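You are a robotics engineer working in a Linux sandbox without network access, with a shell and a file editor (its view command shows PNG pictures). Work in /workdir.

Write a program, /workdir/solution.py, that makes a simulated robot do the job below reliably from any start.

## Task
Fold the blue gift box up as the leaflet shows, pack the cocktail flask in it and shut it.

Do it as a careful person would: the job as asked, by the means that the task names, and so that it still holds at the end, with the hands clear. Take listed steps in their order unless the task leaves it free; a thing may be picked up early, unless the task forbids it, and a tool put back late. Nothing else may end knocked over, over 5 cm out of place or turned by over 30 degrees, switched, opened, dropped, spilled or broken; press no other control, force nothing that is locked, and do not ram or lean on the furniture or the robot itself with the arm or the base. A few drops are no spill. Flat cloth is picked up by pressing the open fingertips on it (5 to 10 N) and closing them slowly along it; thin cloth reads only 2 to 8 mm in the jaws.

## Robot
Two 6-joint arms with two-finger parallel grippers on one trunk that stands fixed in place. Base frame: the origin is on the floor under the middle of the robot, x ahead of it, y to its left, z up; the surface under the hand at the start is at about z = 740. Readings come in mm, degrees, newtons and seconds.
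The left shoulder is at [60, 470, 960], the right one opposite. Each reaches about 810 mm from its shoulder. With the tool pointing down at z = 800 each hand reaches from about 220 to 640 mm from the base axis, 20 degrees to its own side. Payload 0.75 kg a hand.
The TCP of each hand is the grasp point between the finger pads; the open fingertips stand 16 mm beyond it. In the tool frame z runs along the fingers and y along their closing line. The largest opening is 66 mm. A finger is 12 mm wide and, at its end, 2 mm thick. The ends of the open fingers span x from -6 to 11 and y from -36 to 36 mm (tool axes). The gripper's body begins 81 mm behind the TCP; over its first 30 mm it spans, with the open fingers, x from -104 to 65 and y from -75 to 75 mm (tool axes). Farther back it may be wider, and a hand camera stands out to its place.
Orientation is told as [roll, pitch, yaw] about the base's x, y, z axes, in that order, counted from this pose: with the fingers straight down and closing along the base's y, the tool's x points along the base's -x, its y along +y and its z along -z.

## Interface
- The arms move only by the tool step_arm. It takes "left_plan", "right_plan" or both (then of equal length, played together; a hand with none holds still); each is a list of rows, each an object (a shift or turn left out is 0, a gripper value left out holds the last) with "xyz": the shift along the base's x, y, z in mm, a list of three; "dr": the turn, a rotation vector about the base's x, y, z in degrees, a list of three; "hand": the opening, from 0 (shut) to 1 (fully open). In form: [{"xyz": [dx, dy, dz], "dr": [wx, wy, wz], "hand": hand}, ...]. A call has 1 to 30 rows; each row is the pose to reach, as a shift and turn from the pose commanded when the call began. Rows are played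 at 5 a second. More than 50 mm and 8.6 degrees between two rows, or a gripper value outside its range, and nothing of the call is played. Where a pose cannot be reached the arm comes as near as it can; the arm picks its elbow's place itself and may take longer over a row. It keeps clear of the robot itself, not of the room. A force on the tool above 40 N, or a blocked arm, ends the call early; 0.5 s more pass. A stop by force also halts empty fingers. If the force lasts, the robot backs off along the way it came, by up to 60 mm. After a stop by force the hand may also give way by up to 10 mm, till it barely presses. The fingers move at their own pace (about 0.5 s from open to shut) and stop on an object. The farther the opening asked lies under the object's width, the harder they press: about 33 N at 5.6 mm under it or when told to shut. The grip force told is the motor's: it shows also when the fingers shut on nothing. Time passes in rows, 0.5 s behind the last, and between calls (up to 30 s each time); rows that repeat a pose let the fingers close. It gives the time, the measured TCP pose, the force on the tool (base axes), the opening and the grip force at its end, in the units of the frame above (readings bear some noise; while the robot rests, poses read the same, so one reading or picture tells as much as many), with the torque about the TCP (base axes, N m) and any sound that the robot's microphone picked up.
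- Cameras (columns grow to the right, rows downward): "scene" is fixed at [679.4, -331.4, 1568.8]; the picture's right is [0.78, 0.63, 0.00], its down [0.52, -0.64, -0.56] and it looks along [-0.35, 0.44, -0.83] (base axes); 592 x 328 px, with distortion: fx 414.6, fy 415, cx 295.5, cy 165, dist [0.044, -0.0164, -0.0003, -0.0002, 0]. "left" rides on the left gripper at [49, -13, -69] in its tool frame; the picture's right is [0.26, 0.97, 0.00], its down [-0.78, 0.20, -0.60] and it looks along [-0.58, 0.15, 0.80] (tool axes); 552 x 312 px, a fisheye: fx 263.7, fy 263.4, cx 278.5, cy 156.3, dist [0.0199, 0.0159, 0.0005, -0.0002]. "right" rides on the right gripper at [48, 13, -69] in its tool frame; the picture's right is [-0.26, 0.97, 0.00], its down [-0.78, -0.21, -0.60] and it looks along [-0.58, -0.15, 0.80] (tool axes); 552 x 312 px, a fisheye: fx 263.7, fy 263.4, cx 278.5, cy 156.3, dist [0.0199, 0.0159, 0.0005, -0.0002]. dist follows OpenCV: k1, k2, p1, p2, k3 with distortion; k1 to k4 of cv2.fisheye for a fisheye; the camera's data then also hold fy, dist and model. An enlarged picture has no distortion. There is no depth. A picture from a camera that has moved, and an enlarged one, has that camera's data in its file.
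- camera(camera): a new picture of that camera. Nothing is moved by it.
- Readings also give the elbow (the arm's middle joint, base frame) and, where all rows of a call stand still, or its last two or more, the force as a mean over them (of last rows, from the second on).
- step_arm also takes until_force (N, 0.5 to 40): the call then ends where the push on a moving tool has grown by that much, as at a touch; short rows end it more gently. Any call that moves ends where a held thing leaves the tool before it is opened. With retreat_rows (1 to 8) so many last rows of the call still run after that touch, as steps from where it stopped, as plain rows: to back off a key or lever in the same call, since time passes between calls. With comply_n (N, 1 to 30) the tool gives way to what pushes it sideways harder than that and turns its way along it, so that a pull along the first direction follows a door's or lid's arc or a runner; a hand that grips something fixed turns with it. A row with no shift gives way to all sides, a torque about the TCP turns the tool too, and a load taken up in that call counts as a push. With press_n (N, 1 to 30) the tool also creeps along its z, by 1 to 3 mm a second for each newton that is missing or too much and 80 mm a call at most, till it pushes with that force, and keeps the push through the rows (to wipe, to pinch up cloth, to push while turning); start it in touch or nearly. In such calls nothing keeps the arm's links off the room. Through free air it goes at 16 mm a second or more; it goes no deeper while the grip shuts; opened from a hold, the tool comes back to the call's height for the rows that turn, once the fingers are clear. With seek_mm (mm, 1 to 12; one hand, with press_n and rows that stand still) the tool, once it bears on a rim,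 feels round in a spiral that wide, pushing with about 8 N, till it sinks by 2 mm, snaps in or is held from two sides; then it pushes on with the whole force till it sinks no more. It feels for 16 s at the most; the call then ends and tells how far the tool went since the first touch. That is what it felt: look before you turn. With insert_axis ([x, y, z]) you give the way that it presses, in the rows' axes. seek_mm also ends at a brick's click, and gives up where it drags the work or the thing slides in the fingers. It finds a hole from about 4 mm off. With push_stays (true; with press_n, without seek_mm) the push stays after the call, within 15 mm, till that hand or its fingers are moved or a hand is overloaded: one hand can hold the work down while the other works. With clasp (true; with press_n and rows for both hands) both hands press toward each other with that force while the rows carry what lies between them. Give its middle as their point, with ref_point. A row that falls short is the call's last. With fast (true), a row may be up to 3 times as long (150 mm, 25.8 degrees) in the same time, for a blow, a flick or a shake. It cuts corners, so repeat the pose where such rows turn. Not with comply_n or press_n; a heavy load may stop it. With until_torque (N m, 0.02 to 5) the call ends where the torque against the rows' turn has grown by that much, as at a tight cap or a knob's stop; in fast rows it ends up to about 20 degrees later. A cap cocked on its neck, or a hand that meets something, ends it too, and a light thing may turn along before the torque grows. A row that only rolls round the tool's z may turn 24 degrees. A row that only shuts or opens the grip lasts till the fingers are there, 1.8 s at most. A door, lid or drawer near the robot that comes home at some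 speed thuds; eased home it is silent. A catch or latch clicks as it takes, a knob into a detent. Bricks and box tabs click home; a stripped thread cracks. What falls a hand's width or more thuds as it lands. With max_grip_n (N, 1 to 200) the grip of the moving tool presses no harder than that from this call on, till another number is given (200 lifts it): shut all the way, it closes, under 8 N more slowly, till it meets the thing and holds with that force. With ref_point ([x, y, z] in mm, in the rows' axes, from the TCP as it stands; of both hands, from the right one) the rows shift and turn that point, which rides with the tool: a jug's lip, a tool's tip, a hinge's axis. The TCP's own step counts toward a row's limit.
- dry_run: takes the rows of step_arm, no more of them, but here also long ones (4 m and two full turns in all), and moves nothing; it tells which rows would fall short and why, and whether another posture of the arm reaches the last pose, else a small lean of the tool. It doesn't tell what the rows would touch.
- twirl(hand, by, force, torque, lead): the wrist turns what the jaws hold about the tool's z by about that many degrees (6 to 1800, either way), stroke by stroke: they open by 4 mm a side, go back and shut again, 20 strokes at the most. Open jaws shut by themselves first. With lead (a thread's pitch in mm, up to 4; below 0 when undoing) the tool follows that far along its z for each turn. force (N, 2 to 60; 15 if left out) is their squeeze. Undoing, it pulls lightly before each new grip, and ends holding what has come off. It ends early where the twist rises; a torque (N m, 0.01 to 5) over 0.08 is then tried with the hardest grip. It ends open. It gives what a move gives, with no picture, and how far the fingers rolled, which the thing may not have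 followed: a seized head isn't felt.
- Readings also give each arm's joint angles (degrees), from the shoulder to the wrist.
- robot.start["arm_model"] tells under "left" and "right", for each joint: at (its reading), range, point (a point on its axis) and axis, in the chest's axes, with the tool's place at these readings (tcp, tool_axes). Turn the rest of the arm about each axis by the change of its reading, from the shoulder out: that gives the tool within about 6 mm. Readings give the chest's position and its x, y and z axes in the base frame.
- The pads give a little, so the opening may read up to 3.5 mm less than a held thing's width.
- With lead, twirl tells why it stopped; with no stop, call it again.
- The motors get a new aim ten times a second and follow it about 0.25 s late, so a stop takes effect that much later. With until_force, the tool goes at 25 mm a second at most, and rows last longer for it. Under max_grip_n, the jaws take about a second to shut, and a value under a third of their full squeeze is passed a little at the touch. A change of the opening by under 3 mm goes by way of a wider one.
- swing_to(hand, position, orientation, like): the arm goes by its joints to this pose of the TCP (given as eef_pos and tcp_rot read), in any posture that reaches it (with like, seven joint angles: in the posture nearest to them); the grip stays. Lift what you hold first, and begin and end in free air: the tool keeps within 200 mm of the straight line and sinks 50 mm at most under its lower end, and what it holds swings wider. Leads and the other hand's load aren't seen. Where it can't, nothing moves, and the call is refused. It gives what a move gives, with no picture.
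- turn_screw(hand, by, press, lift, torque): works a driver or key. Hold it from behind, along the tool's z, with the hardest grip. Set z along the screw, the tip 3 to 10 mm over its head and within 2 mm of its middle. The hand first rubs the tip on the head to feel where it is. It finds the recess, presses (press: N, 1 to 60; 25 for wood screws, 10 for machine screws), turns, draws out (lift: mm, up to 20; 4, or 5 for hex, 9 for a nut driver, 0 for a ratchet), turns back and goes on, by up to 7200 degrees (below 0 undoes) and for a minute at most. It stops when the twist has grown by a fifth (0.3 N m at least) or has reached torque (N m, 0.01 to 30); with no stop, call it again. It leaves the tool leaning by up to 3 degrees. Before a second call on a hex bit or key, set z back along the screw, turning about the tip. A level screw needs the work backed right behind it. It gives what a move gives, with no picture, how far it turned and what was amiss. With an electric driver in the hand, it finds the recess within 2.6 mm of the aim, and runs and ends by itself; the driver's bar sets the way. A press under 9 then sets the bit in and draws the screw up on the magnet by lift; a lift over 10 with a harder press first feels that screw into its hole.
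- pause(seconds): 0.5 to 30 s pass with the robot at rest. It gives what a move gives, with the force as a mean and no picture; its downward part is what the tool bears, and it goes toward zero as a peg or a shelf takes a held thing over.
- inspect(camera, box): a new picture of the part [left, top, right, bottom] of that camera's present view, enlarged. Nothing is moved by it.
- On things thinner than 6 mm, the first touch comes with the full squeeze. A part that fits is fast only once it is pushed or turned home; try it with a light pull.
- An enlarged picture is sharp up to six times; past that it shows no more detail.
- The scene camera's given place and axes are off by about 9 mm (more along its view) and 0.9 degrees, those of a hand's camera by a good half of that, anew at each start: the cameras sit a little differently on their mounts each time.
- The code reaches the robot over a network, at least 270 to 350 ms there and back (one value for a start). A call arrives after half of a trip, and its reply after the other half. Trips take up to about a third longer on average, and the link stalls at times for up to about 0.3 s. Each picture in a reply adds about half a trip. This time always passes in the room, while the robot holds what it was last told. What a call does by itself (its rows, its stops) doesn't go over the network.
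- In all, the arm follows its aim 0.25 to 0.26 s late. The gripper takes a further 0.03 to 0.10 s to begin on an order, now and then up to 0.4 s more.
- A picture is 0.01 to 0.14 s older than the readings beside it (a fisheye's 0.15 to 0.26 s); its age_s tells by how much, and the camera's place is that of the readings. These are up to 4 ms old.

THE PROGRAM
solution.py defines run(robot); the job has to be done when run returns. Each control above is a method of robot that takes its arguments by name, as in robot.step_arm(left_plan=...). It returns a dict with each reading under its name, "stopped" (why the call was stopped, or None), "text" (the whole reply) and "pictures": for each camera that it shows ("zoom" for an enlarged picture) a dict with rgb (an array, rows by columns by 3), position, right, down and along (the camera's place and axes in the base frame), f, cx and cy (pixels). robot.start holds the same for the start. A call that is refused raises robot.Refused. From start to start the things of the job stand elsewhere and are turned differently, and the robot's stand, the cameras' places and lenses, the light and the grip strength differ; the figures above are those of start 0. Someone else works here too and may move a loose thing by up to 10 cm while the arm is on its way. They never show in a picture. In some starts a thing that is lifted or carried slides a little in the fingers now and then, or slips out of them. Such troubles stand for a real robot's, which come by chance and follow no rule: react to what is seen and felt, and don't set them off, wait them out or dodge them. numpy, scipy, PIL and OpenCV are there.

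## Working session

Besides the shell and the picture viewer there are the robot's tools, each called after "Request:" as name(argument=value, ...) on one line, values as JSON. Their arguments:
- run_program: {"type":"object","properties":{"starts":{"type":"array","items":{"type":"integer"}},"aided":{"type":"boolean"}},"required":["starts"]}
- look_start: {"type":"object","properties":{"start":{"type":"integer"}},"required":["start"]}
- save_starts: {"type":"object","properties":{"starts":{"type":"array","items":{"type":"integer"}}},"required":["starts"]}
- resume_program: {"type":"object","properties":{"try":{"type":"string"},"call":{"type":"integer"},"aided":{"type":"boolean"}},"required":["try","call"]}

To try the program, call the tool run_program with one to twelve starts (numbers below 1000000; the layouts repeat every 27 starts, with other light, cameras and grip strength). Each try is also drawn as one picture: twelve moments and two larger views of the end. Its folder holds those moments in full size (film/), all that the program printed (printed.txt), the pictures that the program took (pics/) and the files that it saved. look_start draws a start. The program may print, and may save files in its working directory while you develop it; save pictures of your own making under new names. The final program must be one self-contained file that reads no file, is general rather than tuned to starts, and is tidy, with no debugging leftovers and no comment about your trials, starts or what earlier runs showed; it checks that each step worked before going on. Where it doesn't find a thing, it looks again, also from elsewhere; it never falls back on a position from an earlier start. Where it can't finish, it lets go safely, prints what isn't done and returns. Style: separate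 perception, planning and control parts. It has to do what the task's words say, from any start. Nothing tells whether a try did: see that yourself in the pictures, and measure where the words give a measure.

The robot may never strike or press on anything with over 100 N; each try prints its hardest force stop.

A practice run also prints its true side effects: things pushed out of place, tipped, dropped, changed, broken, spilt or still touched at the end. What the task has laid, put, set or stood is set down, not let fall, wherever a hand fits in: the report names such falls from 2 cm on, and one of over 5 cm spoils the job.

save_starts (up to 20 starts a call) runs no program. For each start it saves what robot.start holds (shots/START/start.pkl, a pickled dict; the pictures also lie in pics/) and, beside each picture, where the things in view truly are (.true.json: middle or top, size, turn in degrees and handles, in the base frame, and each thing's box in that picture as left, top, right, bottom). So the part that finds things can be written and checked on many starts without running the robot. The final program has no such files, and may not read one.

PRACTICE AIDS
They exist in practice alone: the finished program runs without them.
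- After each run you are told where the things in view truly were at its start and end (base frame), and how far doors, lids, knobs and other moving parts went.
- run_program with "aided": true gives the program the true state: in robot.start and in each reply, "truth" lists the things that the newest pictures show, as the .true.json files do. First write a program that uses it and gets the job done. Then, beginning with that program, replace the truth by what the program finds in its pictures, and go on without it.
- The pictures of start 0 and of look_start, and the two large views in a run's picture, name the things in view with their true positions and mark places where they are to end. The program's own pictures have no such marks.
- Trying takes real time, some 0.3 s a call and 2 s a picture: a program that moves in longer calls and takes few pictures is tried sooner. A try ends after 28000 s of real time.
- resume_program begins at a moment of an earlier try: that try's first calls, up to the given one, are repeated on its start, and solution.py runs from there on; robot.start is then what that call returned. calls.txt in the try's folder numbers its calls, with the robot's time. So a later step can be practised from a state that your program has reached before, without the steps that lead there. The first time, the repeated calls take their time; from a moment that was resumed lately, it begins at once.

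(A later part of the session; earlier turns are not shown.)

```bash
cd /workdir; ls -R runs/003_start1 | head -40; cat runs/003_start1/printed.txt | cut -c1-600; cat runs/003_start1/calls.txt; python3 -c "
import pickle
for s in range(27):
    d=pickle.load(open(f'shots/{s}/start.pkl','rb'))
    print(s,[(c,p['rgb'].shape,p['f'],p['model']) for c,p in d['pictures'].items()], d['scene']['position'], d['left']['position']-d['left_eef_pos'],d['right']['position']-d['right_eef_pos'],d['left_eef_pos'],d['right_eef_pos'],d['left_tcp_rot'],d['right_tcp_rot'])
"
```

```text
runs/003_start1:
calls.txt
film
film.png
pics
printed.txt
solution.py

runs/003_start1/film:
00_0s.png
01_0s.png
02_0s.png
03_0s.png
04_0s.png
05_0s.png
06_3s.png
07_3s.png
08_3s.png
09_3s.png
10_3s.png
11_3s.png

runs/003_start1/pics:
000_left.json
000_left.png
000_right.json
000_right.png
000_scene.json
000_scene.png
001_zoom.json
001_zoom.png
002_zoom.json
002_zoom.png
003_zoom.json
003_zoom.png
004_zoom.json
004_zoom.png
005_zoom.json
005_zoom.png
006_zoom.json
2.35 times; it has an f, cx and cy of its own
{'position': array([ 687.3, -652.8, 1382.2]), 'right': array([0.9181, 0.3963, 0.    ]), 'down': array([ 0.2303, -0.5336, -0.8138]), 'along': array([-0.3225,  0.7471, -0.5812]), 'f': 1021.1, 'cx': 244.4, 'cy': 46.9, 'age_s': 0.102, 'rgb': (328, 592, 3)}
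[{'name': 'blue gift box', 'centre': [377.0, 21.0, 741.0], 'size': [176.0, 103.0, 3.0], 'yaw': -63.0, 'tilt': 0, 'foot_top_z': [740.0, 743.0]}, {'name': 'cocktail flask', 'centre': [625.0, -81.0, 752.0], 'size': [125.0, 52.0, 23.0], 'yaw': 167.0, 'tilt': 0, 'foot_top_z': [740.0, 763.0]}, {'name': 'blue gift box inside', 'top': [381.0, 22.0, 743.0], 'size': [132.0, 76.0], 'yaw': -63.0}, {'name': 'blue gift box right front ear', 'centre': [359.0, -109.0, 741.0], 'handles': [[370.0, -123.0, 741.0]], 'moves': 'turns', 'axis': [-0.89, -0.46, 0.0], 'pivot': [347.0, -90.0, 741.0], 'now': -0.0, 'shut_
['Refused', 'start']
1 0.2 s inspect
2 0.7 s inspect
3 1.2 s inspect
4 1.7 s inspect
5 2.2 s inspect
6 2.7 s inspectTraceback (most recent call last):
  File "<string>", line 5, in <module>
    print(s,[(c,p['rgb'].shape,p['f'],p['model']) for c,p in d['pictures'].items()], d['scene']['position'], d['left']['position']-d['left_eef_pos'],d['right']['position']-d['right_eef_pos'],d['left_eef_pos'],d['right_eef_pos'],d['left_tcp_rot'],d['right_tcp_rot'])
                                                                                     ~^^^^^^^^^
KeyError: 'scene'
```

```bash
cd /workdir; python3 -c "
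import pickle,numpy as np
np.set_printoptions(suppress=True,linewidth=250)
for s in range(27):
    d=pickle.load(open(f'shots/{s}/start.pkl','rb'))
    P=d['pictures']
    print(s,[(p['rgb'].shape[:2],p['f']) for c,p in P.items()], P['scene']['position'], P['left']['position']-d['left_eef_pos'],P['right']['position']-d['right_eef_pos'],d['left_eef_pos'],d['right_eef_pos'],d['left_tcp_rot'],d['right_tcp_rot'])
"
```

```text
0 [((328, 592), 414.6), ((312, 552), 263.7), ((312, 552), 263.7)] [ 679.4 -331.4 1568.8] [-48.2 -13.4  68.6] [-47.9  13.1  68.8] [401.2, 288.2, 1041.7] [288.0, -22.7, 1060.8] [0.4, 0.8, -0.1] [-0.9, 0.5, 0.2]
1 [((328, 592), 434.1), ((312, 552), 263.7), ((312, 552), 263.7)] [ 687.3 -652.8 1382.2] [-47.3 -13.4  68.9] [-46.5  13.8  69. ] [272.8, 95.8, 1066.8] [328.1, -129.1, 1026.1] [0.8, 0.4, -0.2] [-0.8, 0.5, 0.2]
2 [((328, 592), 394.3), ((312, 552), 263.7), ((312, 552), 263.7)] [ 622.3 -493.1 1493.3] [-46.9 -13.2  69.3] [-48.   13.7  69.4] [395.4, 283.7, 1048.9] [276.6, -81.0, 1073.9] [0.3, 0.6, 0.0] [-0.8, 0.5, 0.3]
3 [((328, 592), 309.5), ((312, 552), 263.7), ((312, 552), 263.7)] [ 363.1 -267.4 1669.8] [-47.  -13.5  69.2] [-47.6  13.2  68.8] [334.8, 110.9, 999.0] [376.3, -178.4, 985.0] [0.8, 0.6, -0.2] [-0.6, 0.7, 0.3]
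4 [((328, 592), 404.0), ((312, 552), 263.7), ((312, 552), 263.7)] [ 123.9  662.8 1390.6] [-47.3 -13.3  68.9] [-47.7  12.9  68.9] [439.3, 279.2, 1018.8] [336.9, -104.3, 1024.1] [0.4, 0.7, -0.1] [-0.6, 0.4, 0.3]
5 [((328, 592), 389.9), ((312, 552), 263.7), ((312, 552), 263.7)] [ 176.2  690.8 1355.9] [-47.1 -13.5  69.4] [-47.3  12.4  69.1] [318.8, 152.0, 1040.1] [311.6, -165.3, 1057.1] [0.7, 0.7, -0.1] [-0.5, 0.6, 0.3]
6 [((328, 592), 434.1), ((312, 552), 263.7), ((312, 552), 263.7)] [ 869.2 -787.1 1609.4] [-47.  -13.1  69.1] [-46.3  12.8  69.1] [445.1, 333.0, 999.4] [330.0, -122.8, 985.3] [0.2, 0.8, -0.1] [-0.7, 0.7, 0.2]
7 [((328, 592), 434.1), ((312, 552), 263.7), ((312, 552), 263.7)] [  826.3 -1284.6  1303.5] [-46.4 -13.   69.2] [-45.6  11.5  70.2] [383.4, 352.3, 1011.6] [387.6, -626.9, 1051.2] [0.2, 0.8, -0.1] [0.7, 1.5, -0.1]
8 [((328, 592), 417.6), ((312, 552), 263.7), ((312, 552), 263.7)] [ 325.4  670.1 1575.5] [-47.3 -13.7  69.1] [-48.1  13.   68.8] [319.9, 151.2, 1059.9] [277.2, -78.4, 1047.3] [0.8, 0.5, -0.1] [-0.7, 0.4, 0.2]
9 [((328, 592), 434.1), ((312, 552), 263.7), ((312, 552), 263.7)] [ -62.1 -284.6 1582.1] [-47.5 -12.9  69. ] [-47.1  13.9  69. ] [319.9, 149.8, 1009.1] [341.3, -87.1, 1001.5] [0.5, 0.5, -0.2] [-0.7, 0.5, 0.2]
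10 [((328, 592), 434.1), ((312, 552), 263.7), ((312, 552), 263.7)] [ 695.2 -601.4 1690.8] [-46.9 -13.   69.4] [-46.7  13.5  69. ] [372.0, 382.2, 1054.0] [288.2, -16.6, 1046.1] [0.3, 0.7, -0.1] [-0.9, 0.5, 0.2]
11 [((328, 592), 434.1), ((312, 552), 263.7), ((312, 552), 263.7)] [ 636.8 -330.4 1555.4] [-46.9 -13.3  69.1] [-46.7  13.5  69. ] [356.4, 217.3, 1028.1] [326.1, -133.6, 1009.0] [0.6, 0.7, -0.2] [-0.7, 0.5, 0.3]
12 [((328, 592), 434.1), ((312, 552), 263.7), ((312, 552), 263.7)] [ 654.5 -877.6 1587.6] [-47.2 -13.   69.3] [-47.8  13.2  69.3] [352.6, 224.7, 1067.4] [331.4, -119.4, 988.3] [0.6, 0.6, -0.2] [-0.6, 0.6, 0.3]
13 [((328, 592), 434.1), ((312, 552), 263.7), ((312, 552), 263.7)] [ 414.2 -605.5 1314.6] [-46.7 -12.9  69.4] [-46.9  12.9  69.3] [424.1, 320.0, 979.3] [352.9, -8.0, 1008.2] [0.3, 0.8, -0.1] [-0.9, 0.6, 0.2]
14 [((328, 592), 434.1), ((312, 552), 263.7), ((312, 552), 263.7)] [  331.8 -1005.7  1481.7] [-47.4 -13.5  69.2] [-46.2  12.2  69.8] [331.6, 121.1, 983.6] [317.7, -724.2, 1008.7] [0.8, 0.6, -0.2] [1.1, 1.2, -0.2]
15 [((328, 592), 434.1), ((312, 552), 263.7), ((312, 552), 263.7)] [ 243.8 -537.5 1409.7] [-46.7 -12.9  69.3] [-46.5  14.   69. ] [423.0, 279.8, 1004.9] [342.0, -84.7, 1021.5] [0.4, 0.8, -0.1] [-0.8, 0.5, 0.2]
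16 [((328, 592), 362.3), ((312, 552), 263.7), ((312, 552), 263.7)] [ 115.2  661.  1427.7] [-46.7 -13.1  69.2] [-46.5  12.8  69.1] [367.2, 197.9, 975.5] [397.1, -123.8, 967.5] [0.6, 0.7, -0.1] [-0.8, 0.7, 0.4]
17 [((328, 592), 426.4), ((312, 552), 263.7), ((312, 552), 263.7)] [ 655.3 -892.4 1477.9] [-46.5 -12.8  68.6] [-46.6  11.9  69.9] [430.6, 310.0, 1044.9] [375.5, -649.2, 1049.1] [0.4, 0.8, -0.1] [0.8, 1.4, -0.1]
18 [((328, 592), 434.1), ((312, 552), 263.7), ((312, 552), 263.7)] [ -97.3  107.9 2017.2] [-46.8 -12.9  69.5] [-48.   13.2  68.9] [424.9, 336.1, 1048.4] [340.5, -90.6, 981.8] [0.3, 0.8, -0.1] [-0.7, 0.5, 0.3]
19 [((328, 592), 434.1), ((312, 552), 263.7), ((312, 552), 263.7)] [ 316.5 -740.2 1594.4] [-47.1 -12.6  69.6] [-46.   13.   70.4] [332.6, 375.1, 995.6] [409.8, -559.3, 968.8] [0.2, 0.7, -0.2] [0.3, 1.6, -0.1]
20 [((328, 592), 413.1), ((312, 552), 263.7), ((312, 552), 263.7)] [ 537.1 -528.9 1431.8] [-47.  -12.9  69.4] [-46.3  13.7  67.2] [398.6, 266.6, 1043.3] [288.3, -15.1, 1053.5] [0.5, 0.7, -0.1] [-0.9, 0.4, 0.2]
21 [((328, 592), 434.1), ((312, 552), 263.7), ((312, 552), 263.7)] [  -0.7   48.5 2034.5] [-46.2 -13.5  67.9] [-47.4  12.9  69.2] [321.9, 145.3, 1053.7] [335.1, -109.5, 1029.2] [0.6, 0.6, -0.1] [-0.7, 0.6, 0.3]
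22 [((328, 592), 434.1), ((312, 552), 263.7), ((312, 552), 263.7)] [ 129.9 1228.2 2017.4] [-47.1 -13.2  69.3] [-46.8  13.4  69.1] [351.5, 225.5, 1037.3] [282.9, -50.7, 944.7] [0.5, 0.6, -0.2] [-0.8, 0.4, 0.3]
23 [((328, 592), 434.1), ((312, 552), 263.7), ((312, 552), 263.7)] [ 131.4  891.4 1359.6] [-47.8 -13.1  69. ] [-47.1  13.9  69. ] [367.3, 198.3, 990.2] [279.2, -71.3, 1061.1] [0.5, 0.6, -0.2] [-0.8, 0.5, 0.3]
24 [((328, 592), 370.0), ((312, 552), 263.7), ((312, 552), 263.7)] [ 275.7    1.3 1790.7] [-47.2 -12.5  69.5] [-47.7  13.8  69.2] [433.7, 351.0, 1028.7] [352.1, -8.3, 991.3] [0.2, 0.8, -0.1] [-0.9, 0.6, 0.3]
25 [((328, 592), 434.1), ((312, 552), 263.7), ((312, 552), 263.7)] [ 760.3 -354.6 1454.8] [-46.8 -13.4  69.5] [-47.4  12.7  68.9] [394.3, 225.8, 1025.0] [333.3, -115.6, 1026.9] [0.6, 0.7, -0.2] [-0.7, 0.4, 0.2]
26 [((328, 592), 434.1), ((312, 552), 263.7), ((312, 552), 263.7)] [  95.8 -912.5 1507.3] [-47.7 -13.3  68.9] [-47.5  13.6  69. ] [265.1, 115.6, 1074.5] [389.5, -146.8, 971.8] [0.7, 0.5, -0.1] [-0.7, 0.7, 0.3]
```

View /workdir/runs/003_start1/pics/001_zoom.png

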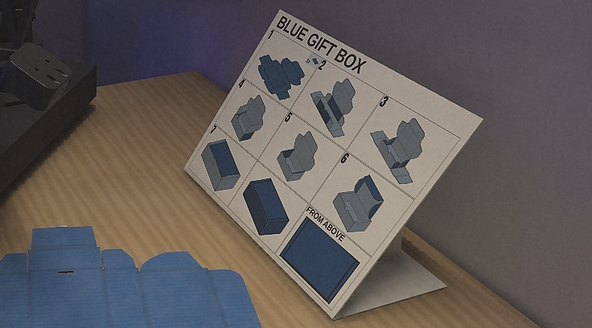

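View /workdir/runs/003_start1/film.png

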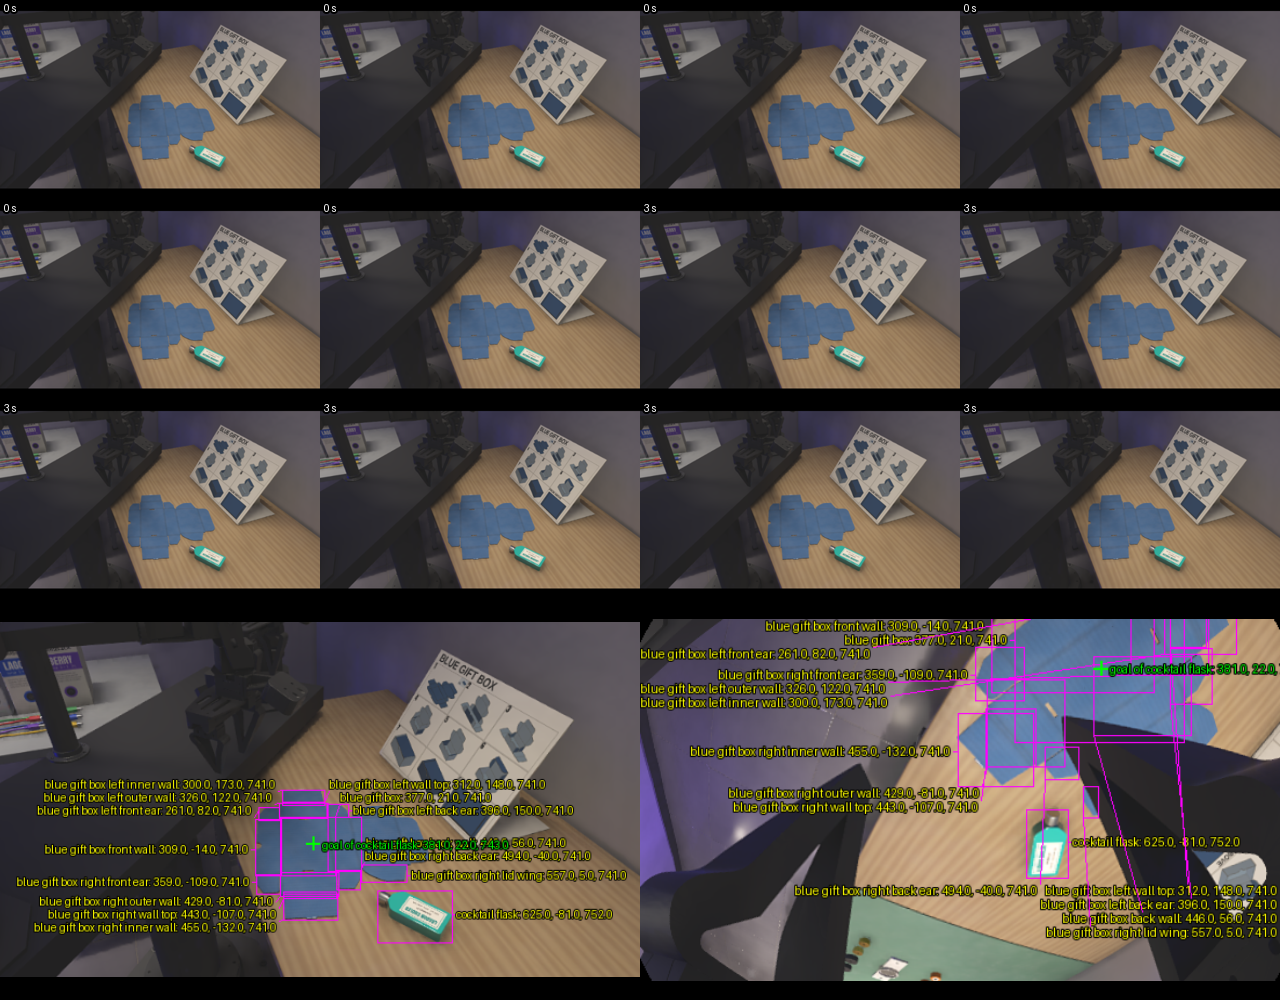

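```bash
cd /workdir; cat > solution.py <<'E'
import numpy as np, cv2
def run(robot):
    p=robot.start['pictures']['scene']['position']
    if p[1]>800:
        cs=[(65,185),(85,160),(120,145),(160,118),(92,225),(142,185),(182,150),(122,262),(165,220),(200,185)]
        for c in cs:
            r=robot.inspect(camera='scene',box=[c[0]-45,c[1]-27,c[0]+45,c[1]+27])
    else:
        robot.step_arm(left_plan=[{'xyz':[0,40*i,0]} for i in range(1,3)],right_plan=[{'xyz':[0,-40*i,0]} for i in range(1,3)])
        for b in [[190,105,390,225],[220,105,320,165],[215,160,315,220],[265,145,365,205]]:
            r=robot.inspect(camera='scene',box=b)
        print(r['text'])
E
```

```text
(no output)
```

Request:
run_program(starts=[23,18], aided=true)

```text
start 23: the program ran to its end; ended at 5 s after 10 calls; force stops 0; side effects: none; picture: runs/004_start23/film.png
truly, at the start (base frame, mm): blue gift box middle [386.0, 81.0, 741.0], turned -20.0 degrees; cocktail flask middle [343.0, -81.0, 752.0], turned -53.0 degrees; blue gift box inside top [387.0, 85.0, 743.0], turned -20.0 degrees; blue gift box left lid wing middle [350.0, 258.0, 741.0], turned to 0.0 degrees (shut 90.0, open 0.0); blue gift box left back ear middle [312.0, 189.0, 741.0], turned to 0.0 degrees (shut 90.0, open 0.0); blue gift box back wall middle [413.0, 153.0, 741.0], turned to -0.0 degrees (shut 90.0, open 0.0); blue gift box lid middle [439.0, 224.0, 741.0], turned to -0.0 degrees (shut 90.0, open 0.0); blue gift box tuck flap middle [464.0, 291.0, 741.0], turned to -0.0 degrees (shut 90.0, open 0.0); blue gift box left outer wall middle [279.0, 120.0, 741.0], turned to -0.0 degrees (shut 90.0, open 0.0); blue gift box left wall top middle [252.0, 130.0, 741.0],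 turned to -0.0 degrees (shut 90.0, open 0.0); blue gift box right lid wing middle [528.0, 192.0, 741.0], turned to 0.0 degrees (shut 90.0, open 0.0); blue gift box left inner wall middle [226.0, 140.0, 741.0], turned to 0.0 degrees (shut 90.0, open 0.0); blue gift box right back ear middle [513.0, 115.0, 741.0], turned to 0.0 degrees (shut 90.0, open 0.0); blue gift box left front ear middle [259.0, 47.0, 741.0], turned to -0.0 degrees (shut 90.0, open 0.0); blue gift box front wall middle [359.0, 9.0, 741.0], turned to 0.0 degrees (shut 90.0, open 0.0); blue gift box right outer wall middle [493.0, 41.0, 741.0], turned to -0.0 degrees (shut 90.0, open 0.0)
truly, at the end (base frame, mm): blue gift box middle [386.0, 81.0, 741.0], turned -20.0 degrees; cocktail flask middle [343.0, -81.0, 752.0], turned -53.0 degrees; blue gift box inside top [387.0, 85.0, 743.0], turned -20.0 degrees; blue gift box left lid wing middle [350.0, 258.0, 741.0], turned to 0.0 degrees (shut 90.0, open 0.0); blue gift box left back ear middle [312.0, 189.0, 741.0], turned to 0.0 degrees (shut 90.0, open 0.0); blue gift box back wall middle [413.0, 153.0, 741.0], turned to -0.0 degrees (shut 90.0, open 0.0); blue gift box lid middle [439.0, 224.0, 741.0], turned to -0.0 degrees (shut 90.0, open 0.0); blue gift box tuck flap middle [464.0, 291.0, 741.0], turned to -0.0 degrees (shut 90.0, open 0.0); blue gift box left outer wall middle [279.0, 120.0, 741.0], turned to -0.0 degrees (shut 90.0, open 0.0); blue gift box left wall top middle [252.0, 130.0, 741.0], turned to -0.0 degrees (shut 90.0, open 0.0); blue gift box right lid wing middle [528.0, 192.0, 741.0], turned to 0.0 degrees (shut 90.0, open 0.0); blue gift box left inner wall middle [226.0, 140.0, 741.0], turned to 0.0 degrees (shut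 90.0, open 0.0); blue gift box right back ear middle [513.0, 115.0, 741.0], turned to 0.0 degrees (shut 90.0, open 0.0); blue gift box left front ear middle [259.0, 47.0, 741.0], turned to -0.0 degrees (shut 90.0, open 0.0); blue gift box front wall middle [359.0, 9.0, 741.0], turned to 0.0 degrees (shut 90.0, open 0.0); blue gift box right outer wall middle [493.0, 41.0, 741.0], turned to -0.0 degrees (shut 90.0, open 0.0)
truly, parts that move: blue gift box left lid wing turns from 90 (shut) to 0 (open) degrees: 0 at the start, 0 to 0 on the way, 0 at the end; blue gift box left back ear turns from 90 (shut) to 0 (open) degrees: 0 at the start, 0 to 0 on the way, 0 at the end; blue gift box back wall turns from 90 (shut) to 0 (open) degrees: -0 at the start, -0 to -0 on the way, -0 at the end; blue gift box lid turns from 90 (shut) to 0 (open) degrees: -0 at the start, -0 to -0 on the way, -0 at the end; blue gift box tuck flap turns from 90 (shut) to 0 (open) degrees: -0 at the start, -0 to -0 on the way, -0 at the end; blue gift box left outer wall turns from 90 (shut) to 0 (open) degrees: -0 at the start, -0 to -0 on the way, -0 at the end; blue gift box left wall top turns from 90 (shut) to 0 (open) degrees: -0 at the start, -0 to -0 on the way, -0 at the end; blue gift box right lid wing turns from 90 (shut) to 0 (open) degrees: 0 at the start, 0 to 0 on the way, 0 at the end

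start 18: the program ran to its end; ended at 3 s after 5 calls; force stops 0; side effects: none; picture: runs/004_start18/film.png
truly, at the start (base frame, mm): blue gift box middle [293.0, 114.0, 741.0], turned -71.0 degrees; cocktail flask middle [450.0, -79.0, 752.0], turned -98.0 degrees; blue gift box inside top [297.0, 115.0, 743.0], turned -71.0 degrees; blue gift box right inner wall middle [350.0, -47.0, 741.0], turned to 0.0 degrees (shut 90.0, open 0.0); blue gift box right wall top middle [340.0, -21.0, 741.0], turned to -0.0 degrees (shut 90.0, open 0.0); blue gift box right outer wall middle [331.0, 6.0, 741.0], turned to -0.0 degrees (shut 90.0, open 0.0); blue gift box right front ear middle [257.0, -13.0, 741.0], turned to -0.0 degrees (shut 90.0, open 0.0); blue gift box right back ear middle [400.0, 38.0, 741.0], turned to 0.0 degrees (shut 90.0, open 0.0); blue gift box right lid wing middle [469.0, 75.0, 741.0], turned to 0.0 degrees (shut 90.0, open 0.0); blue gift box left lid wing middle [406.0, 255.0, 741.0], turned to 0.0 degrees (shut 90.0, open 0.0); blue gift box front wall middle [221.0, 88.0, 741.0], turned to 0.0 degrees (shut 90.0, open 0.0); blue gift box back wall middle [366.0, 139.0, 741.0], turned to -0.0 degrees (shut 90.0, open 0.0); blue gift box left back ear middle [328.0, 240.0, 741.0], turned to 0.0 degrees (shut 90.0, open 0.0); blue gift box tuck flap middle [504.0, 188.0, 741.0], turned to -0.0 degrees (shut 90.0, open 0.0); blue gift box lid middle [437.0, 164.0, 741.0], turned to -0.0 degrees (shut 90.0, open 0.0); blue gift box left inner wall middle [236.0, 275.0, 741.0], turned to 0.0 degrees (shut 90.0, open 0.0)
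truly, at the end (base frame, mm): blue gift box middle [293.0, 114.0, 741.0], turned -71.0 degrees; cocktail flask middle [450.0, -79.0, 752.0], turned -98.0 degrees; blue gift box inside top [297.0, 115.0, 743.0], turned -71.0 degrees; blue gift box right inner wall middle [350.0, -47.0, 741.0], turned to 0.0 degrees (shut 90.0, open 0.0); blue gift box right wall top middle [340.0, -21.0, 741.0], turned to -0.0 degrees (shut 90.0, open 0.0); blue gift box right outer wall middle [331.0, 6.0, 741.0], turned to -0.0 degrees (shut 90.0, open 0.0); blue gift box right front ear middle [257.0, -13.0, 741.0], turned to -0.0 degrees (shut 90.0, open 0.0); blue gift box right back ear middle [400.0, 38.0, 741.0], turned to 0.0 degrees (shut 90.0, open 0.0); blue gift box left lid wing middle [406.0, 255.0, 741.0], turned to 0.0 degrees (shut 90.0, open 0.0); blue gift box right lid wing middle [469.0, 75.0, 741.0], turned to 0.0 degrees (shut 90.0, open 0.0); blue gift box left back ear middle [328.0, 240.0, 741.0], turned to 0.0 degrees (shut 90.0, open 0.0); blue gift box front wall middle [221.0, 88.0, 741.0], turned to 0.0 degrees (shut 90.0, open 0.0); blue gift box left inner wall middle [236.0, 275.0, 741.0], turned to 0.0 degrees (shut 90.0, open 0.0); blue gift box tuck flap middle [504.0, 188.0, 741.0], turned to -0.0 degrees (shut 90.0, open 0.0); blue gift box back wall middle [366.0, 139.0, 741.0], turned to -0.0 degrees (shut 90.0, open 0.0); blue gift box left wall top middle [245.0, 248.0, 741.0], turned to -0.0 degrees (shut 90.0, open 0.0)
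truly, parts that move: blue gift box right inner wall turns from 90 (shut) to 0 (open) degrees: 0 at the start, 0 to 0 on the way, 0 at the end; blue gift box right wall top turns from 90 (shut) to 0 (open) degrees: -0 at the start, -0 to -0 on the way, -0 at the end; blue gift box right outer wall turns from 90 (shut) to 0 (open) degrees: -0 at the start, -0 to -0 on the way, -0 at the end; blue gift box right front ear turns from 90 (shut) to 0 (open) degrees: -0 at the start, -0 to -0 on the way, -0 at the end; blue gift box right back ear turns from 90 (shut) to 0 (open) degrees: 0 at the start, 0 to 0 on the way, 0 at the end; blue gift box right lid wing turns from 90 (shut) to 0 (open) degrees: 0 at the start, 0 to 0 on the way, 0 at the end; blue gift box left lid wing turns from 90 (shut) to 0 (open) degrees: 0 at the start, 0 to 0 on the way, 0 at the end; blue gift box front wall turns from 90 (shut) to 0 (open) degrees: 0 at the start, 0 to 0 on the way, 0 at the end
5.48 times; it has an f, cx and cy of its own
```

```bash
cd /workdir; cat > tmp/grid.py <<'E'
import sys,cv2,numpy as np,os
# usage: grid.py out ncol scale files...
out=sys.argv[1];nc=int(sys.argv[2]);sc=float(sys.argv[3]);fs=sys.argv[4:]
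ims=[]
for f in fs:
    im=cv2.imread(f)
    im=cv2.resize(im,(int(592*sc),int(328*sc)),interpolation=cv2.INTER_CUBIC if sc>1 else cv2.INTER_AREA)
    g=np.percentile(im,98)
    im=np.clip((im/ max(g,1))**0.8*250,0,255).astype(np.uint8)
    cv2.putText(im,os.path.basename(f)[:-4],(3,14),0,0.5,(0,255,255),1)
    ims.append(im)
while len(ims)%nc: ims.append(ims[0]*0)
cv2.imwrite(out,np.vstack([np.hstack(ims[i:i+nc]) for i in range(0,len(ims),nc)]))
E
python3 tmp/grid.py tmp/a.png 3 1.1 runs/004_start23/pics/*zoom.png; python3 tmp/grid.py tmp/b.png 2 1.5 runs/004_start18/pics/*zoom.png; ls runs/004_start18/pics
```

```text
000_left.json
000_left.png
000_right.json
000_right.png
000_scene.json
000_scene.png
002_zoom.json
002_zoom.png
003_zoom.json
003_zoom.png
004_zoom.json
004_zoom.png
005_zoom.json
005_zoom.png
```

View /workdir/tmp/a.png

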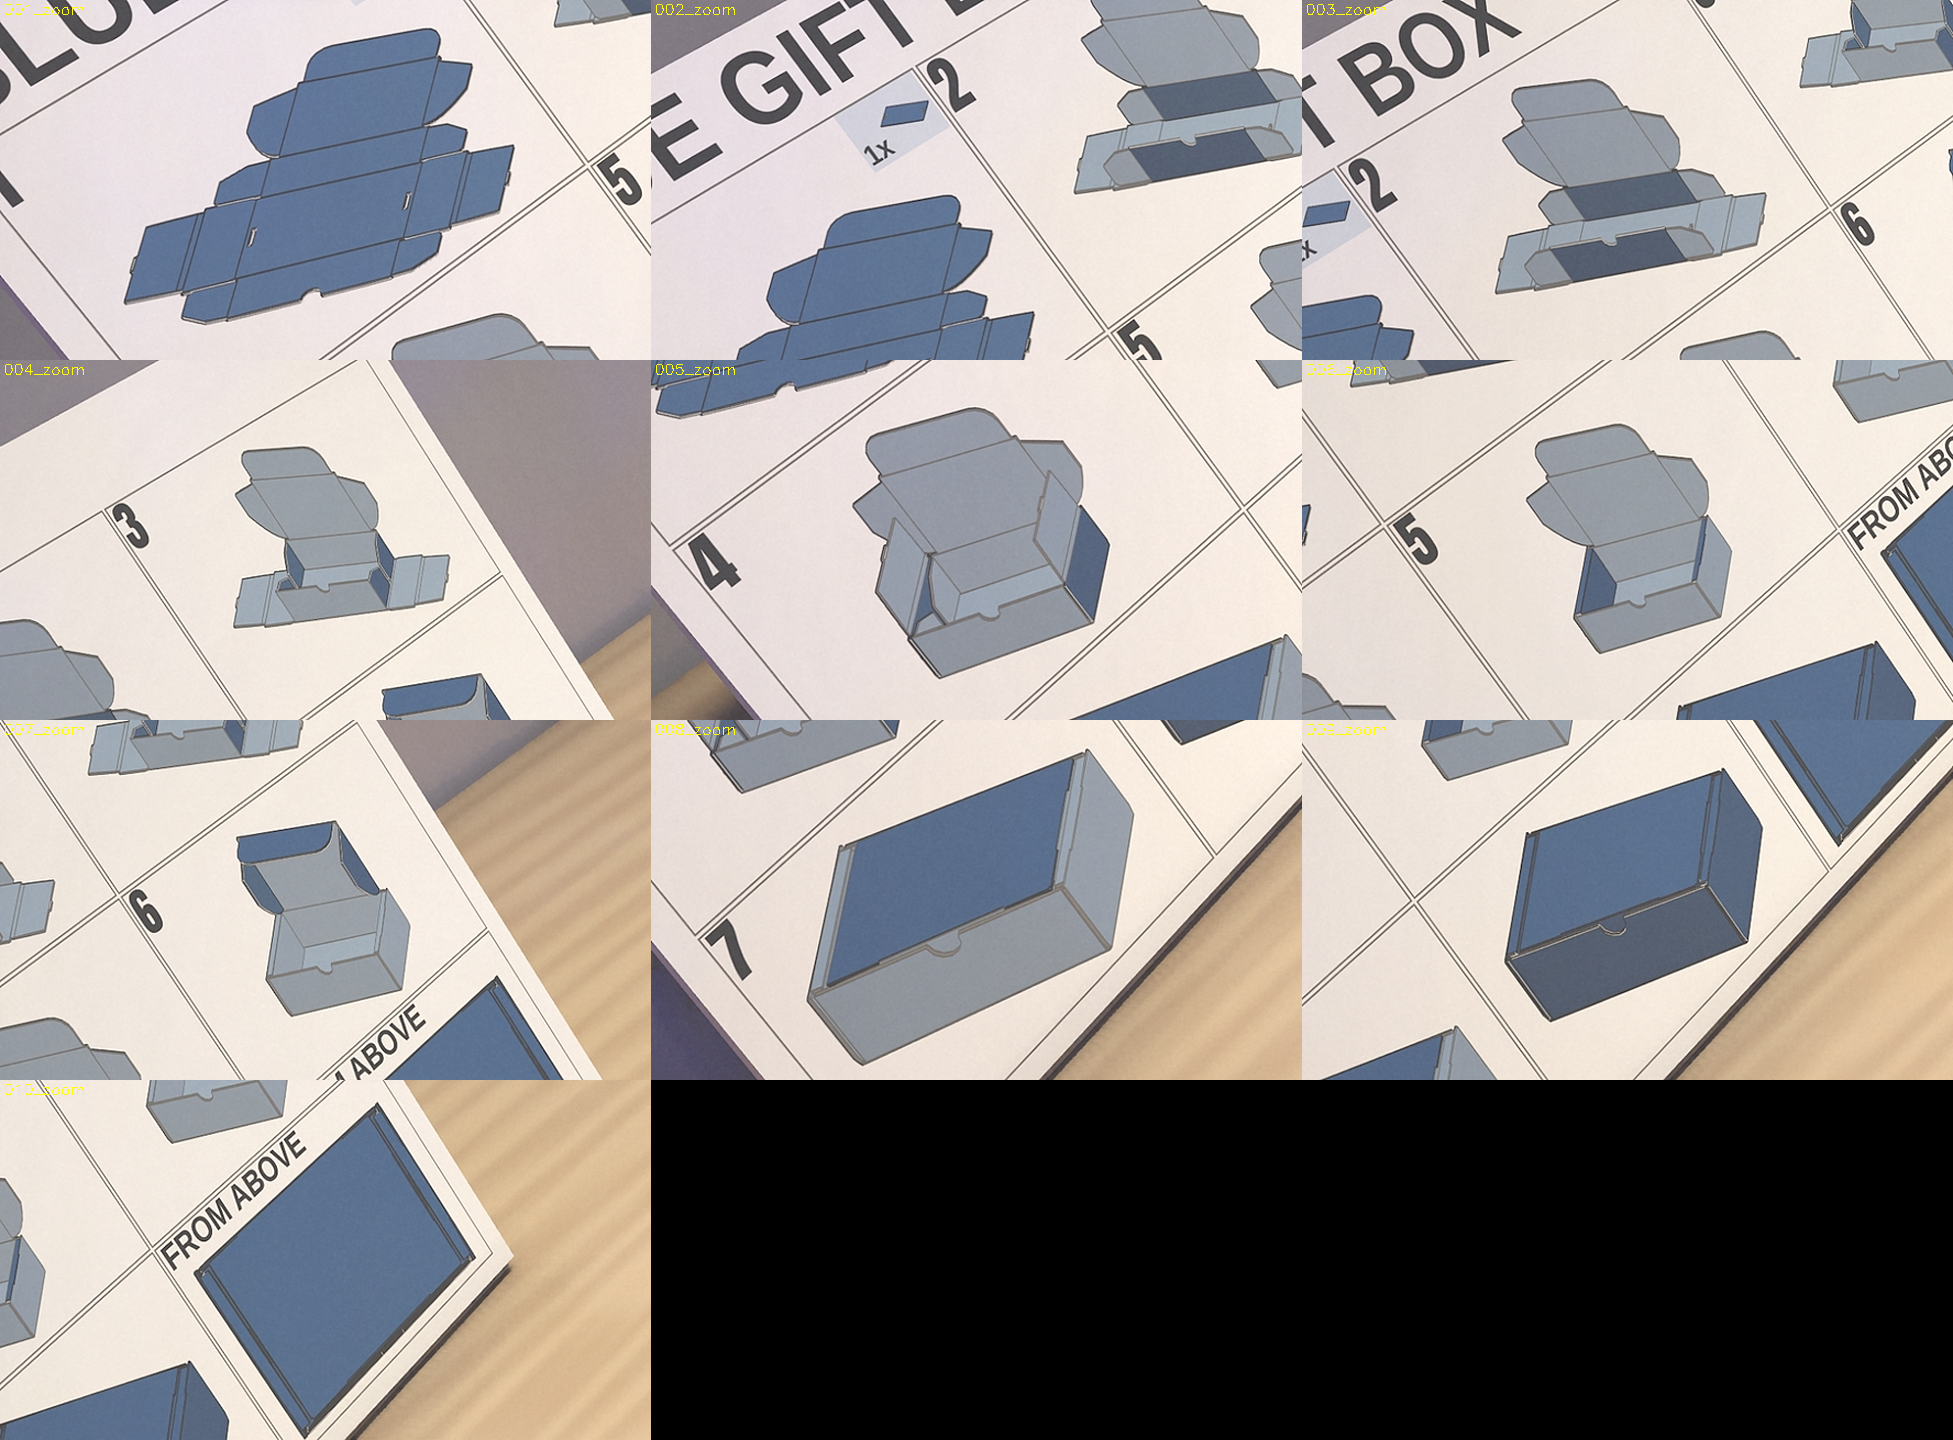

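View /workdir/tmp/b.png

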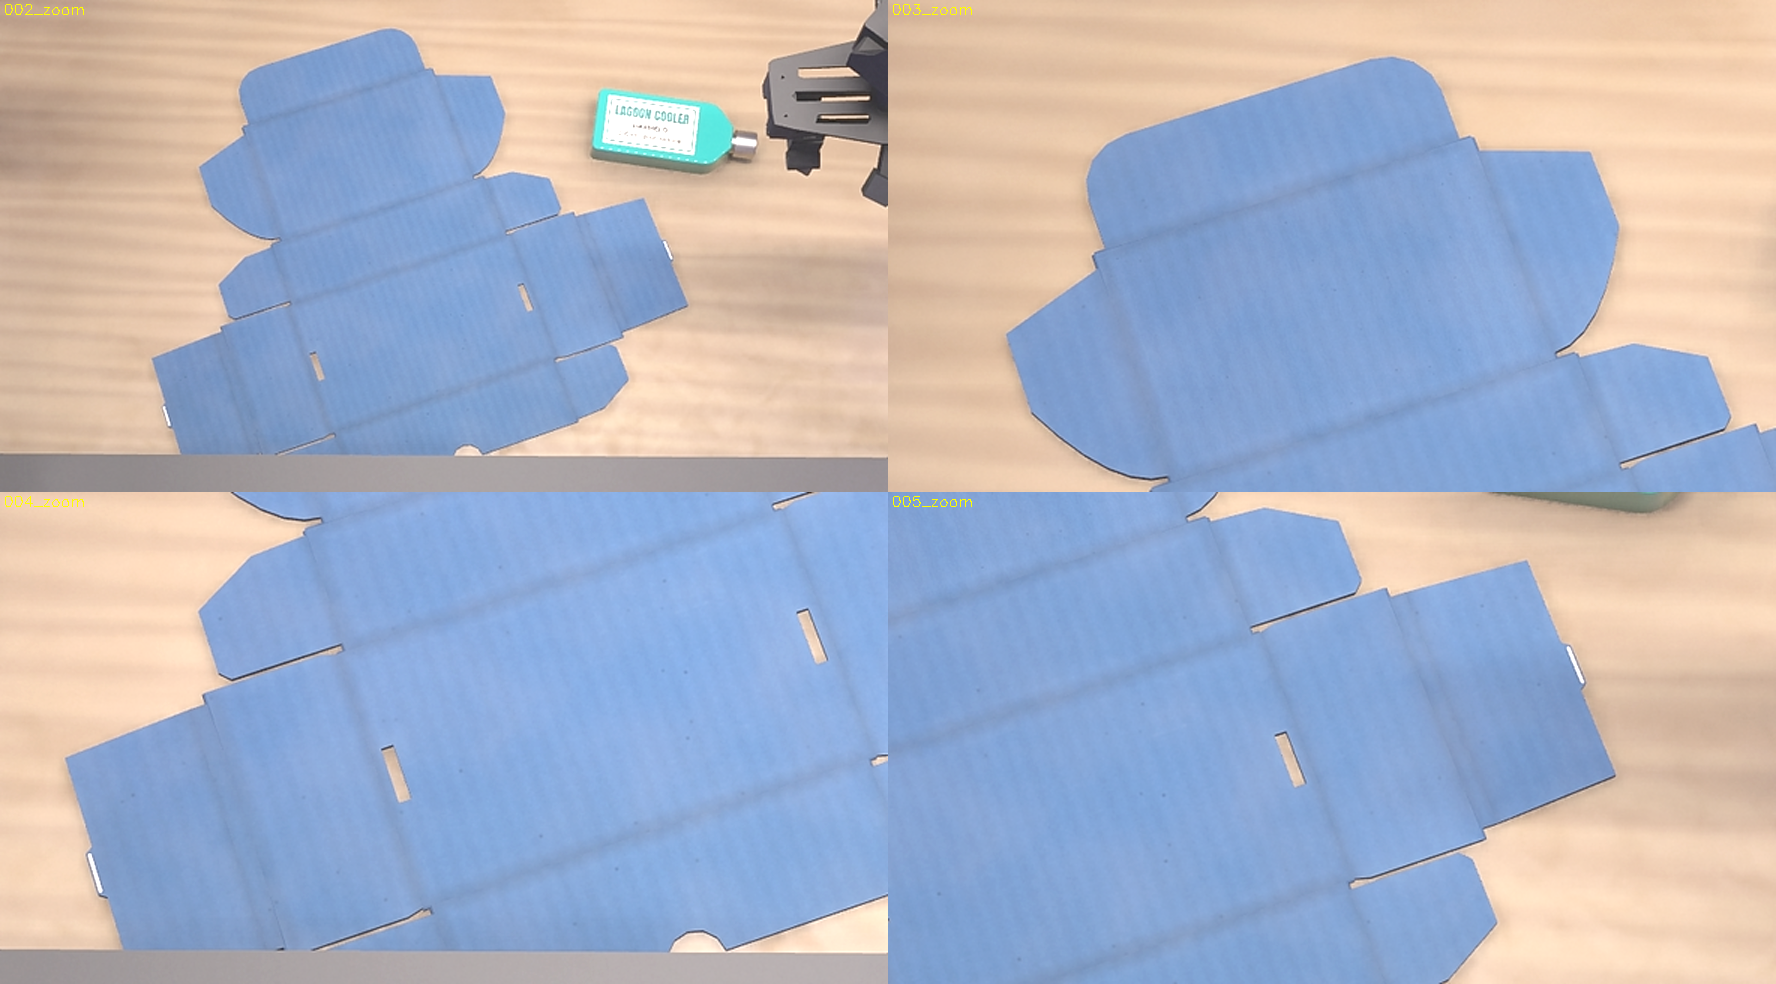

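```bash
cd /workdir; python3 -m pip list 2>/dev/null | head -30; which gcc g++ cc; cat > tmp/geo.py <<'E'
import json,numpy as np
np.set_printoptions(suppress=True,precision=1,linewidth=200)
acc={}
for s in range(27):
    T={}
    for c in ['scene','left','right']:
        for t in json.load(open(f'shots/{s}/pics/000_{c}.true.json'))['things']:
            T[t['name'].replace('blue gift box','').strip()]=t
    c=np.array(T['']['centre'][:2])
    l=np.array(T['left outer wall']['centre'][:2]) if 'left outer wall' in T else None
    # heading from symmetric pairs
    v=np.zeros(2)
    for n in ['inner wall','wall top','outer wall','back ear','front ear']:
        if 'left '+n in T and 'right '+n in T: v+=np.array(T['left '+n]['centre'][:2])-T['right '+n]['centre'][:2]
    if not v.any(): continue
    Y=v/np.linalg.norm(v);X=np.array([Y[1],-Y[0]])
    for n,t in T.items():
        for k in ['centre','pivot','handles','top']:
            if k in t and n not in('leaflet','cocktail flask'):
                p=np.array(t[k]).ravel()
                acc.setdefault((n,k),[]).append([(p[:2]-c)@X,(p[:2]-c)@Y,p[2]])
for k in sorted(acc): print(k,np.mean(acc[k],0),np.std(acc[k],0),len(acc[k]))
E
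python3 tmp/geo.py
```

```text
('', 'centre') [  0.   0. 741.] [0. 0. 0.] 27
('back wall', 'centre') [ 77.1  -0.1 741. ] [0.4 0.4 0. ] 27
('back wall', 'pivot') [ 51.4  -0.1 741. ] [0.4 0.4 0. ] 27
('front wall', 'centre') [-76.8  -0.1 741. ] [0.3 0.4 0. ] 22
('front wall', 'pivot') [-51.7   0.1 741. ] [0.4 0.5 0. ] 22
('inside', 'top') [  4.   -0.1 743. ] [0.4 0.4 0. ] 27
('left back ear', 'centre') [ 75.5 107.  741. ] [0.4 0.5 0. ] 27
('left back ear', 'handles') [ 71.7 124.3 741. ] [0.5 0.4 0. ] 27
('left back ear', 'pivot') [ 77.6  84.8 741. ] [0.4 0.4 0. ] 27
('left front ear', 'centre') [-75.8 107.1 741. ] [0.4 0.3 0. ] 15
('left front ear', 'handles') [-71.7 124.4 741. ] [0.4 0.4 0. ] 15
('left front ear', 'pivot') [-77.9  84.9 741. ] [0.5 0.4 0. ] 15
('left inner wall', 'centre') [ -0.1 170.8 741. ] [0.4 0.3 0. ] 16
('left inner wall', 'handles') [ -0.  188.1 741. ] [0.5 0.5 0. ] 16
('left inner wall', 'pivot') [ -0.1 146.  741. ] [0.5 0.4 0. ] 16
('left lid wing', 'centre') [153.4  95.1 741. ] [0.4 0.3 0. ] 23
('left lid wing', 'handles') [164.1 110.9 741. ] [0.4 0.5 0. ] 23
('left lid wing', 'pivot') [150.8  77.  741. ] [0.4 0.3 0. ] 23
('left outer wall', 'centre') [ -0. 114. 741.] [0.4 0.5 0. ] 22
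('left outer wall', 'pivot') [ -0.   88.2 741. ] [0.5 0.4 0. ] 22
('left wall top', 'centre') [ -0.  142.7 741. ] [0.4 0.3 0. ] 17
('left wall top', 'pivot') [ -0.1 139.3 741. ] [0.5 0.3 0. ] 17
('lid', 'centre') [152.4  -0.2 741. ] [0.3 0.3 0. ] 22
('lid', 'pivot') [102.5   0.  741. ] [0.5 0.3 0. ] 22
('right back ear', 'centre') [  75.6 -107.3  741. ] [0.3 0.5 0. ] 25
('right back ear', 'handles') [  71.7 -124.5  741. ] [0.5 0.5 0. ] 25
('right back ear', 'pivot') [ 77.6 -85.  741. ] [0.5 0.4 0. ] 25
('right front ear', 'centre') [ -75.8 -107.2  741. ] [0.3 0.4 0. ] 21
('right front ear', 'handles') [ -71.9 -124.5  741. ] [0.5 0.4 0. ] 21
('right front ear', 'pivot') [-77.9 -85.1 741. ] [0.4 0.4 0. ] 21
('right inner wall', 'centre') [  -0.1 -171.   741. ] [0.4 0.5 0. ] 21
('right inner wall', 'handles') [  -0.2 -188.4  741. ] [0.6 0.3 0. ] 21
('right inner wall', 'pivot') [  -0.2 -146.2  741. ] [0.4 0.4 0. ] 21
('right lid wing', 'centre') [153.3 -95.4 741. ] [0.4 0.5 0. ] 18
('right lid wing', 'handles') [ 164.2 -111.2  741. ] [0.4 0.4 0. ] 18
('right lid wing', 'pivot') [150.9 -77.1 741. ] [0.4 0.5 0. ] 18
('right outer wall', 'centre') [   0.  -114.1  741. ] [0.4 0.3 0. ] 26
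('right outer wall', 'pivot') [ -0.1 -88.5 741. ] [0.4 0.4 0. ] 26
('right wall top', 'centre') [  -0.1 -143.1  741. ] [0.5 0.5 0. ] 22
('right wall top', 'pivot') [  -0.1 -139.5  741. ] [0.5 0.3 0. ] 22
('tuck flap', 'centre') [224.3  -0.3 741. ] [0.4 0.5 0. ] 16
('tuck flap', 'handles') [238.1   0.1 741. ] [0.4 0.6 0. ] 16
('tuck flap', 'pivot') [201.9  -0.1 741. ] [0.3 0.4 0. ] 16which: no gcc in (/usr/local/sbin:/usr/local/bin:/usr/sbin:/usr/bin:/sbin:/bin)
which: no g++ in (/usr/local/sbin:/usr/local/bin:/usr/sbin:/usr/bin:/sbin:/bin)
which: no cc in (/usr/local/sbin:/usr/local/bin:/usr/sbin:/usr/bin:/sbin:/bin)
```

```bash
cd /workdir; cat > lib0.py <<'E'
import numpy as np, cv2, pickle
from scipy.spatial.transform import Rotation as Rot
np.set_printoptions(suppress=True,precision=1,linewidth=200)
R0=np.diag([-1.,1,-1])
def rpy2R(r): return Rot.from_euler('xyz',r,degrees=True).as_matrix()@R0
def R2rpy(R): return Rot.from_matrix(R@R0).as_euler('xyz',degrees=True)
def rv(R): return Rot.from_matrix(R).as_rotvec(degrees=True)
def Rv(v): return Rot.from_rotvec(v,degrees=True).as_matrix()
def A(*a): return np.array(a,float)
class Bot:
    def __init__(s,robot):
        s.r=robot; s.last=robot.start; s.cmd={}; s.n=0
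        for h in('left','right'): s.cmd[h]=s.pose(h)
    def pose(s,h): return np.array(s.last[h+'_eef_pos'],float),rpy2R(s.last[h+'_tcp_rot'])
    def call(s,name,**k):
        r=getattr(s.r,name)(**k); s.n+=1
        if 'left_eef_pos' in r: s.last=r
        return r
    def go(s,left=None,right=None,step=30,astep=7,hold=0,**k):
        """each a list of waypoints (p,R,hand)"""
        W={h:w for h,w in(('left',left),('right',right)) if w is not None}
        W={h:([w] if isinstance(w,tuple) else w) for h,w in W.items()}
        n=max(len(w) for w in W.values()); rows={h:[] for h in W}; cur={h:s.cmd[h] for h in W}
        for i in range(n):
            seg={};m=1
            for h,w in W.items():
                t=w[min(i,len(w)-1)]; p=cur[h][0] if t[0] is None else np.array(t[0],float); R=cur[h][1] if len(t)<2 or t[1] is None else t[1]
                seg[h]=(p,R,t[2] if len(t)>2 else None)
                m=max(m,int(np.ceil(np.linalg.norm(p-cur[h][0])/step)),int(np.ceil(np.linalg.norm(rv(R@cur[h][1].T))/astep)))
            for h,(p,R,g) in seg.items():
                w=rv(R@cur[h][1].T)
                for j in range(1,m+1): rows[h].append((cur[h][0]+(p-cur[h][0])*j/m,Rv(w*j/m)@cur[h][1],g))
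                cur[h]=(p,R)
        for h in rows: rows[h]+= [rows[h][-1]]*hold
        N=len(next(iter(rows.values())))
        for a in range(0,N,30):
            pl={}
            for h in rows:
                p0,Rr=s.cmd[h];pl[h+'_plan']=[]
                for p,R,g in rows[h][a:a+30]:
                    d={'xyz':(p-p0).tolist(),'dr':rv(R@Rr.T).tolist()}
                    if g is not None:d['hand']=float(g)
                    pl[h+'_plan'].append(d)
            r=s.call('step_arm',**pl,**k)
            if r['stopped']:
                print('STOP',r['stopped'])
                for h in rows: s.cmd[h]=s.pose(h)
                return r
            for h in rows: s.cmd[h]=rows[h][min(a+29,N-1)][:2]
        return r
    def show(s,h,tag=''):
        p,R=s.pose(h);L=s.last
        print(f"{s.n} {tag} {h[0]} t={L['t']} p",p,'cmd-p',s.cmd[h][0]-p,'rot',A(*L[h+'_tcp_rot']),'drot',rv(s.cmd[h][1]@R.T),'F',A(*L[h+'_ft_force']),'g',L[h+'_finger_gap'])
    def zoom(s,P,size=120,cam='scene'):
        c=s.r.start['pictures']['scene'] if 'scene' in s.r.start.get('pictures',{}) else s.sc
        d=np.array(P)-c['position'];z=d@c['along'];u=c['cx']+c['f']*(d@c['right'])/z;v=c['cy']+c['f']*(d@c['down'])/z
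        w=size/z*c['f'];hh=w*328/592
        u=np.clip(u,w,592-w);v=np.clip(v,hh,328-hh)
        return s.call('inspect',camera='scene',box=[int(u-w),int(v-hh),int(u+w),int(v+hh)])
E
cat > solution.py <<'E'
import sys,os
print(os.getcwd(), os.path.exists('/workdir/lib0.py'))
sys.path.insert(0,'/workdir')
from lib0 import *
def run(robot):
    b=Bot(robot)
    r=b.go(left=(A(300,330,850),rpy2R([0,0,0]),1))
    print(r['text']); print([k for k in r]); b.show('left')
    r=b.call('pause',seconds=1); b.show('left')
    for yaw,g in[(0,1),(0,0),(0,.5),(-90,1),(-90,0),(-45,0)]:
        b.go(left=(None,rpy2R([0,0,yaw]),g),hold=4);b.show('left')
        b.zoom(b.pose('left')[0]+A(0,0,50),170)
        b.zoom(b.pose('left')[0]+A(0,0,10),75)
        b.call('camera',camera='left')
    b.go(left=(A(300,330,780),rpy2R([0,0,0]),0));b.show('left')
    for z in range(776,735,-4):
        b.go(left=(A(300,330,z),));b.show('left')
    b.zoom(b.pose('left')[0],75)
    for z in range(740,785,8):
        b.go(left=(A(300,330,z),));b.show('left')
    print(len(b.last.get('truth',[])))
E
```

```text
(no output)
```

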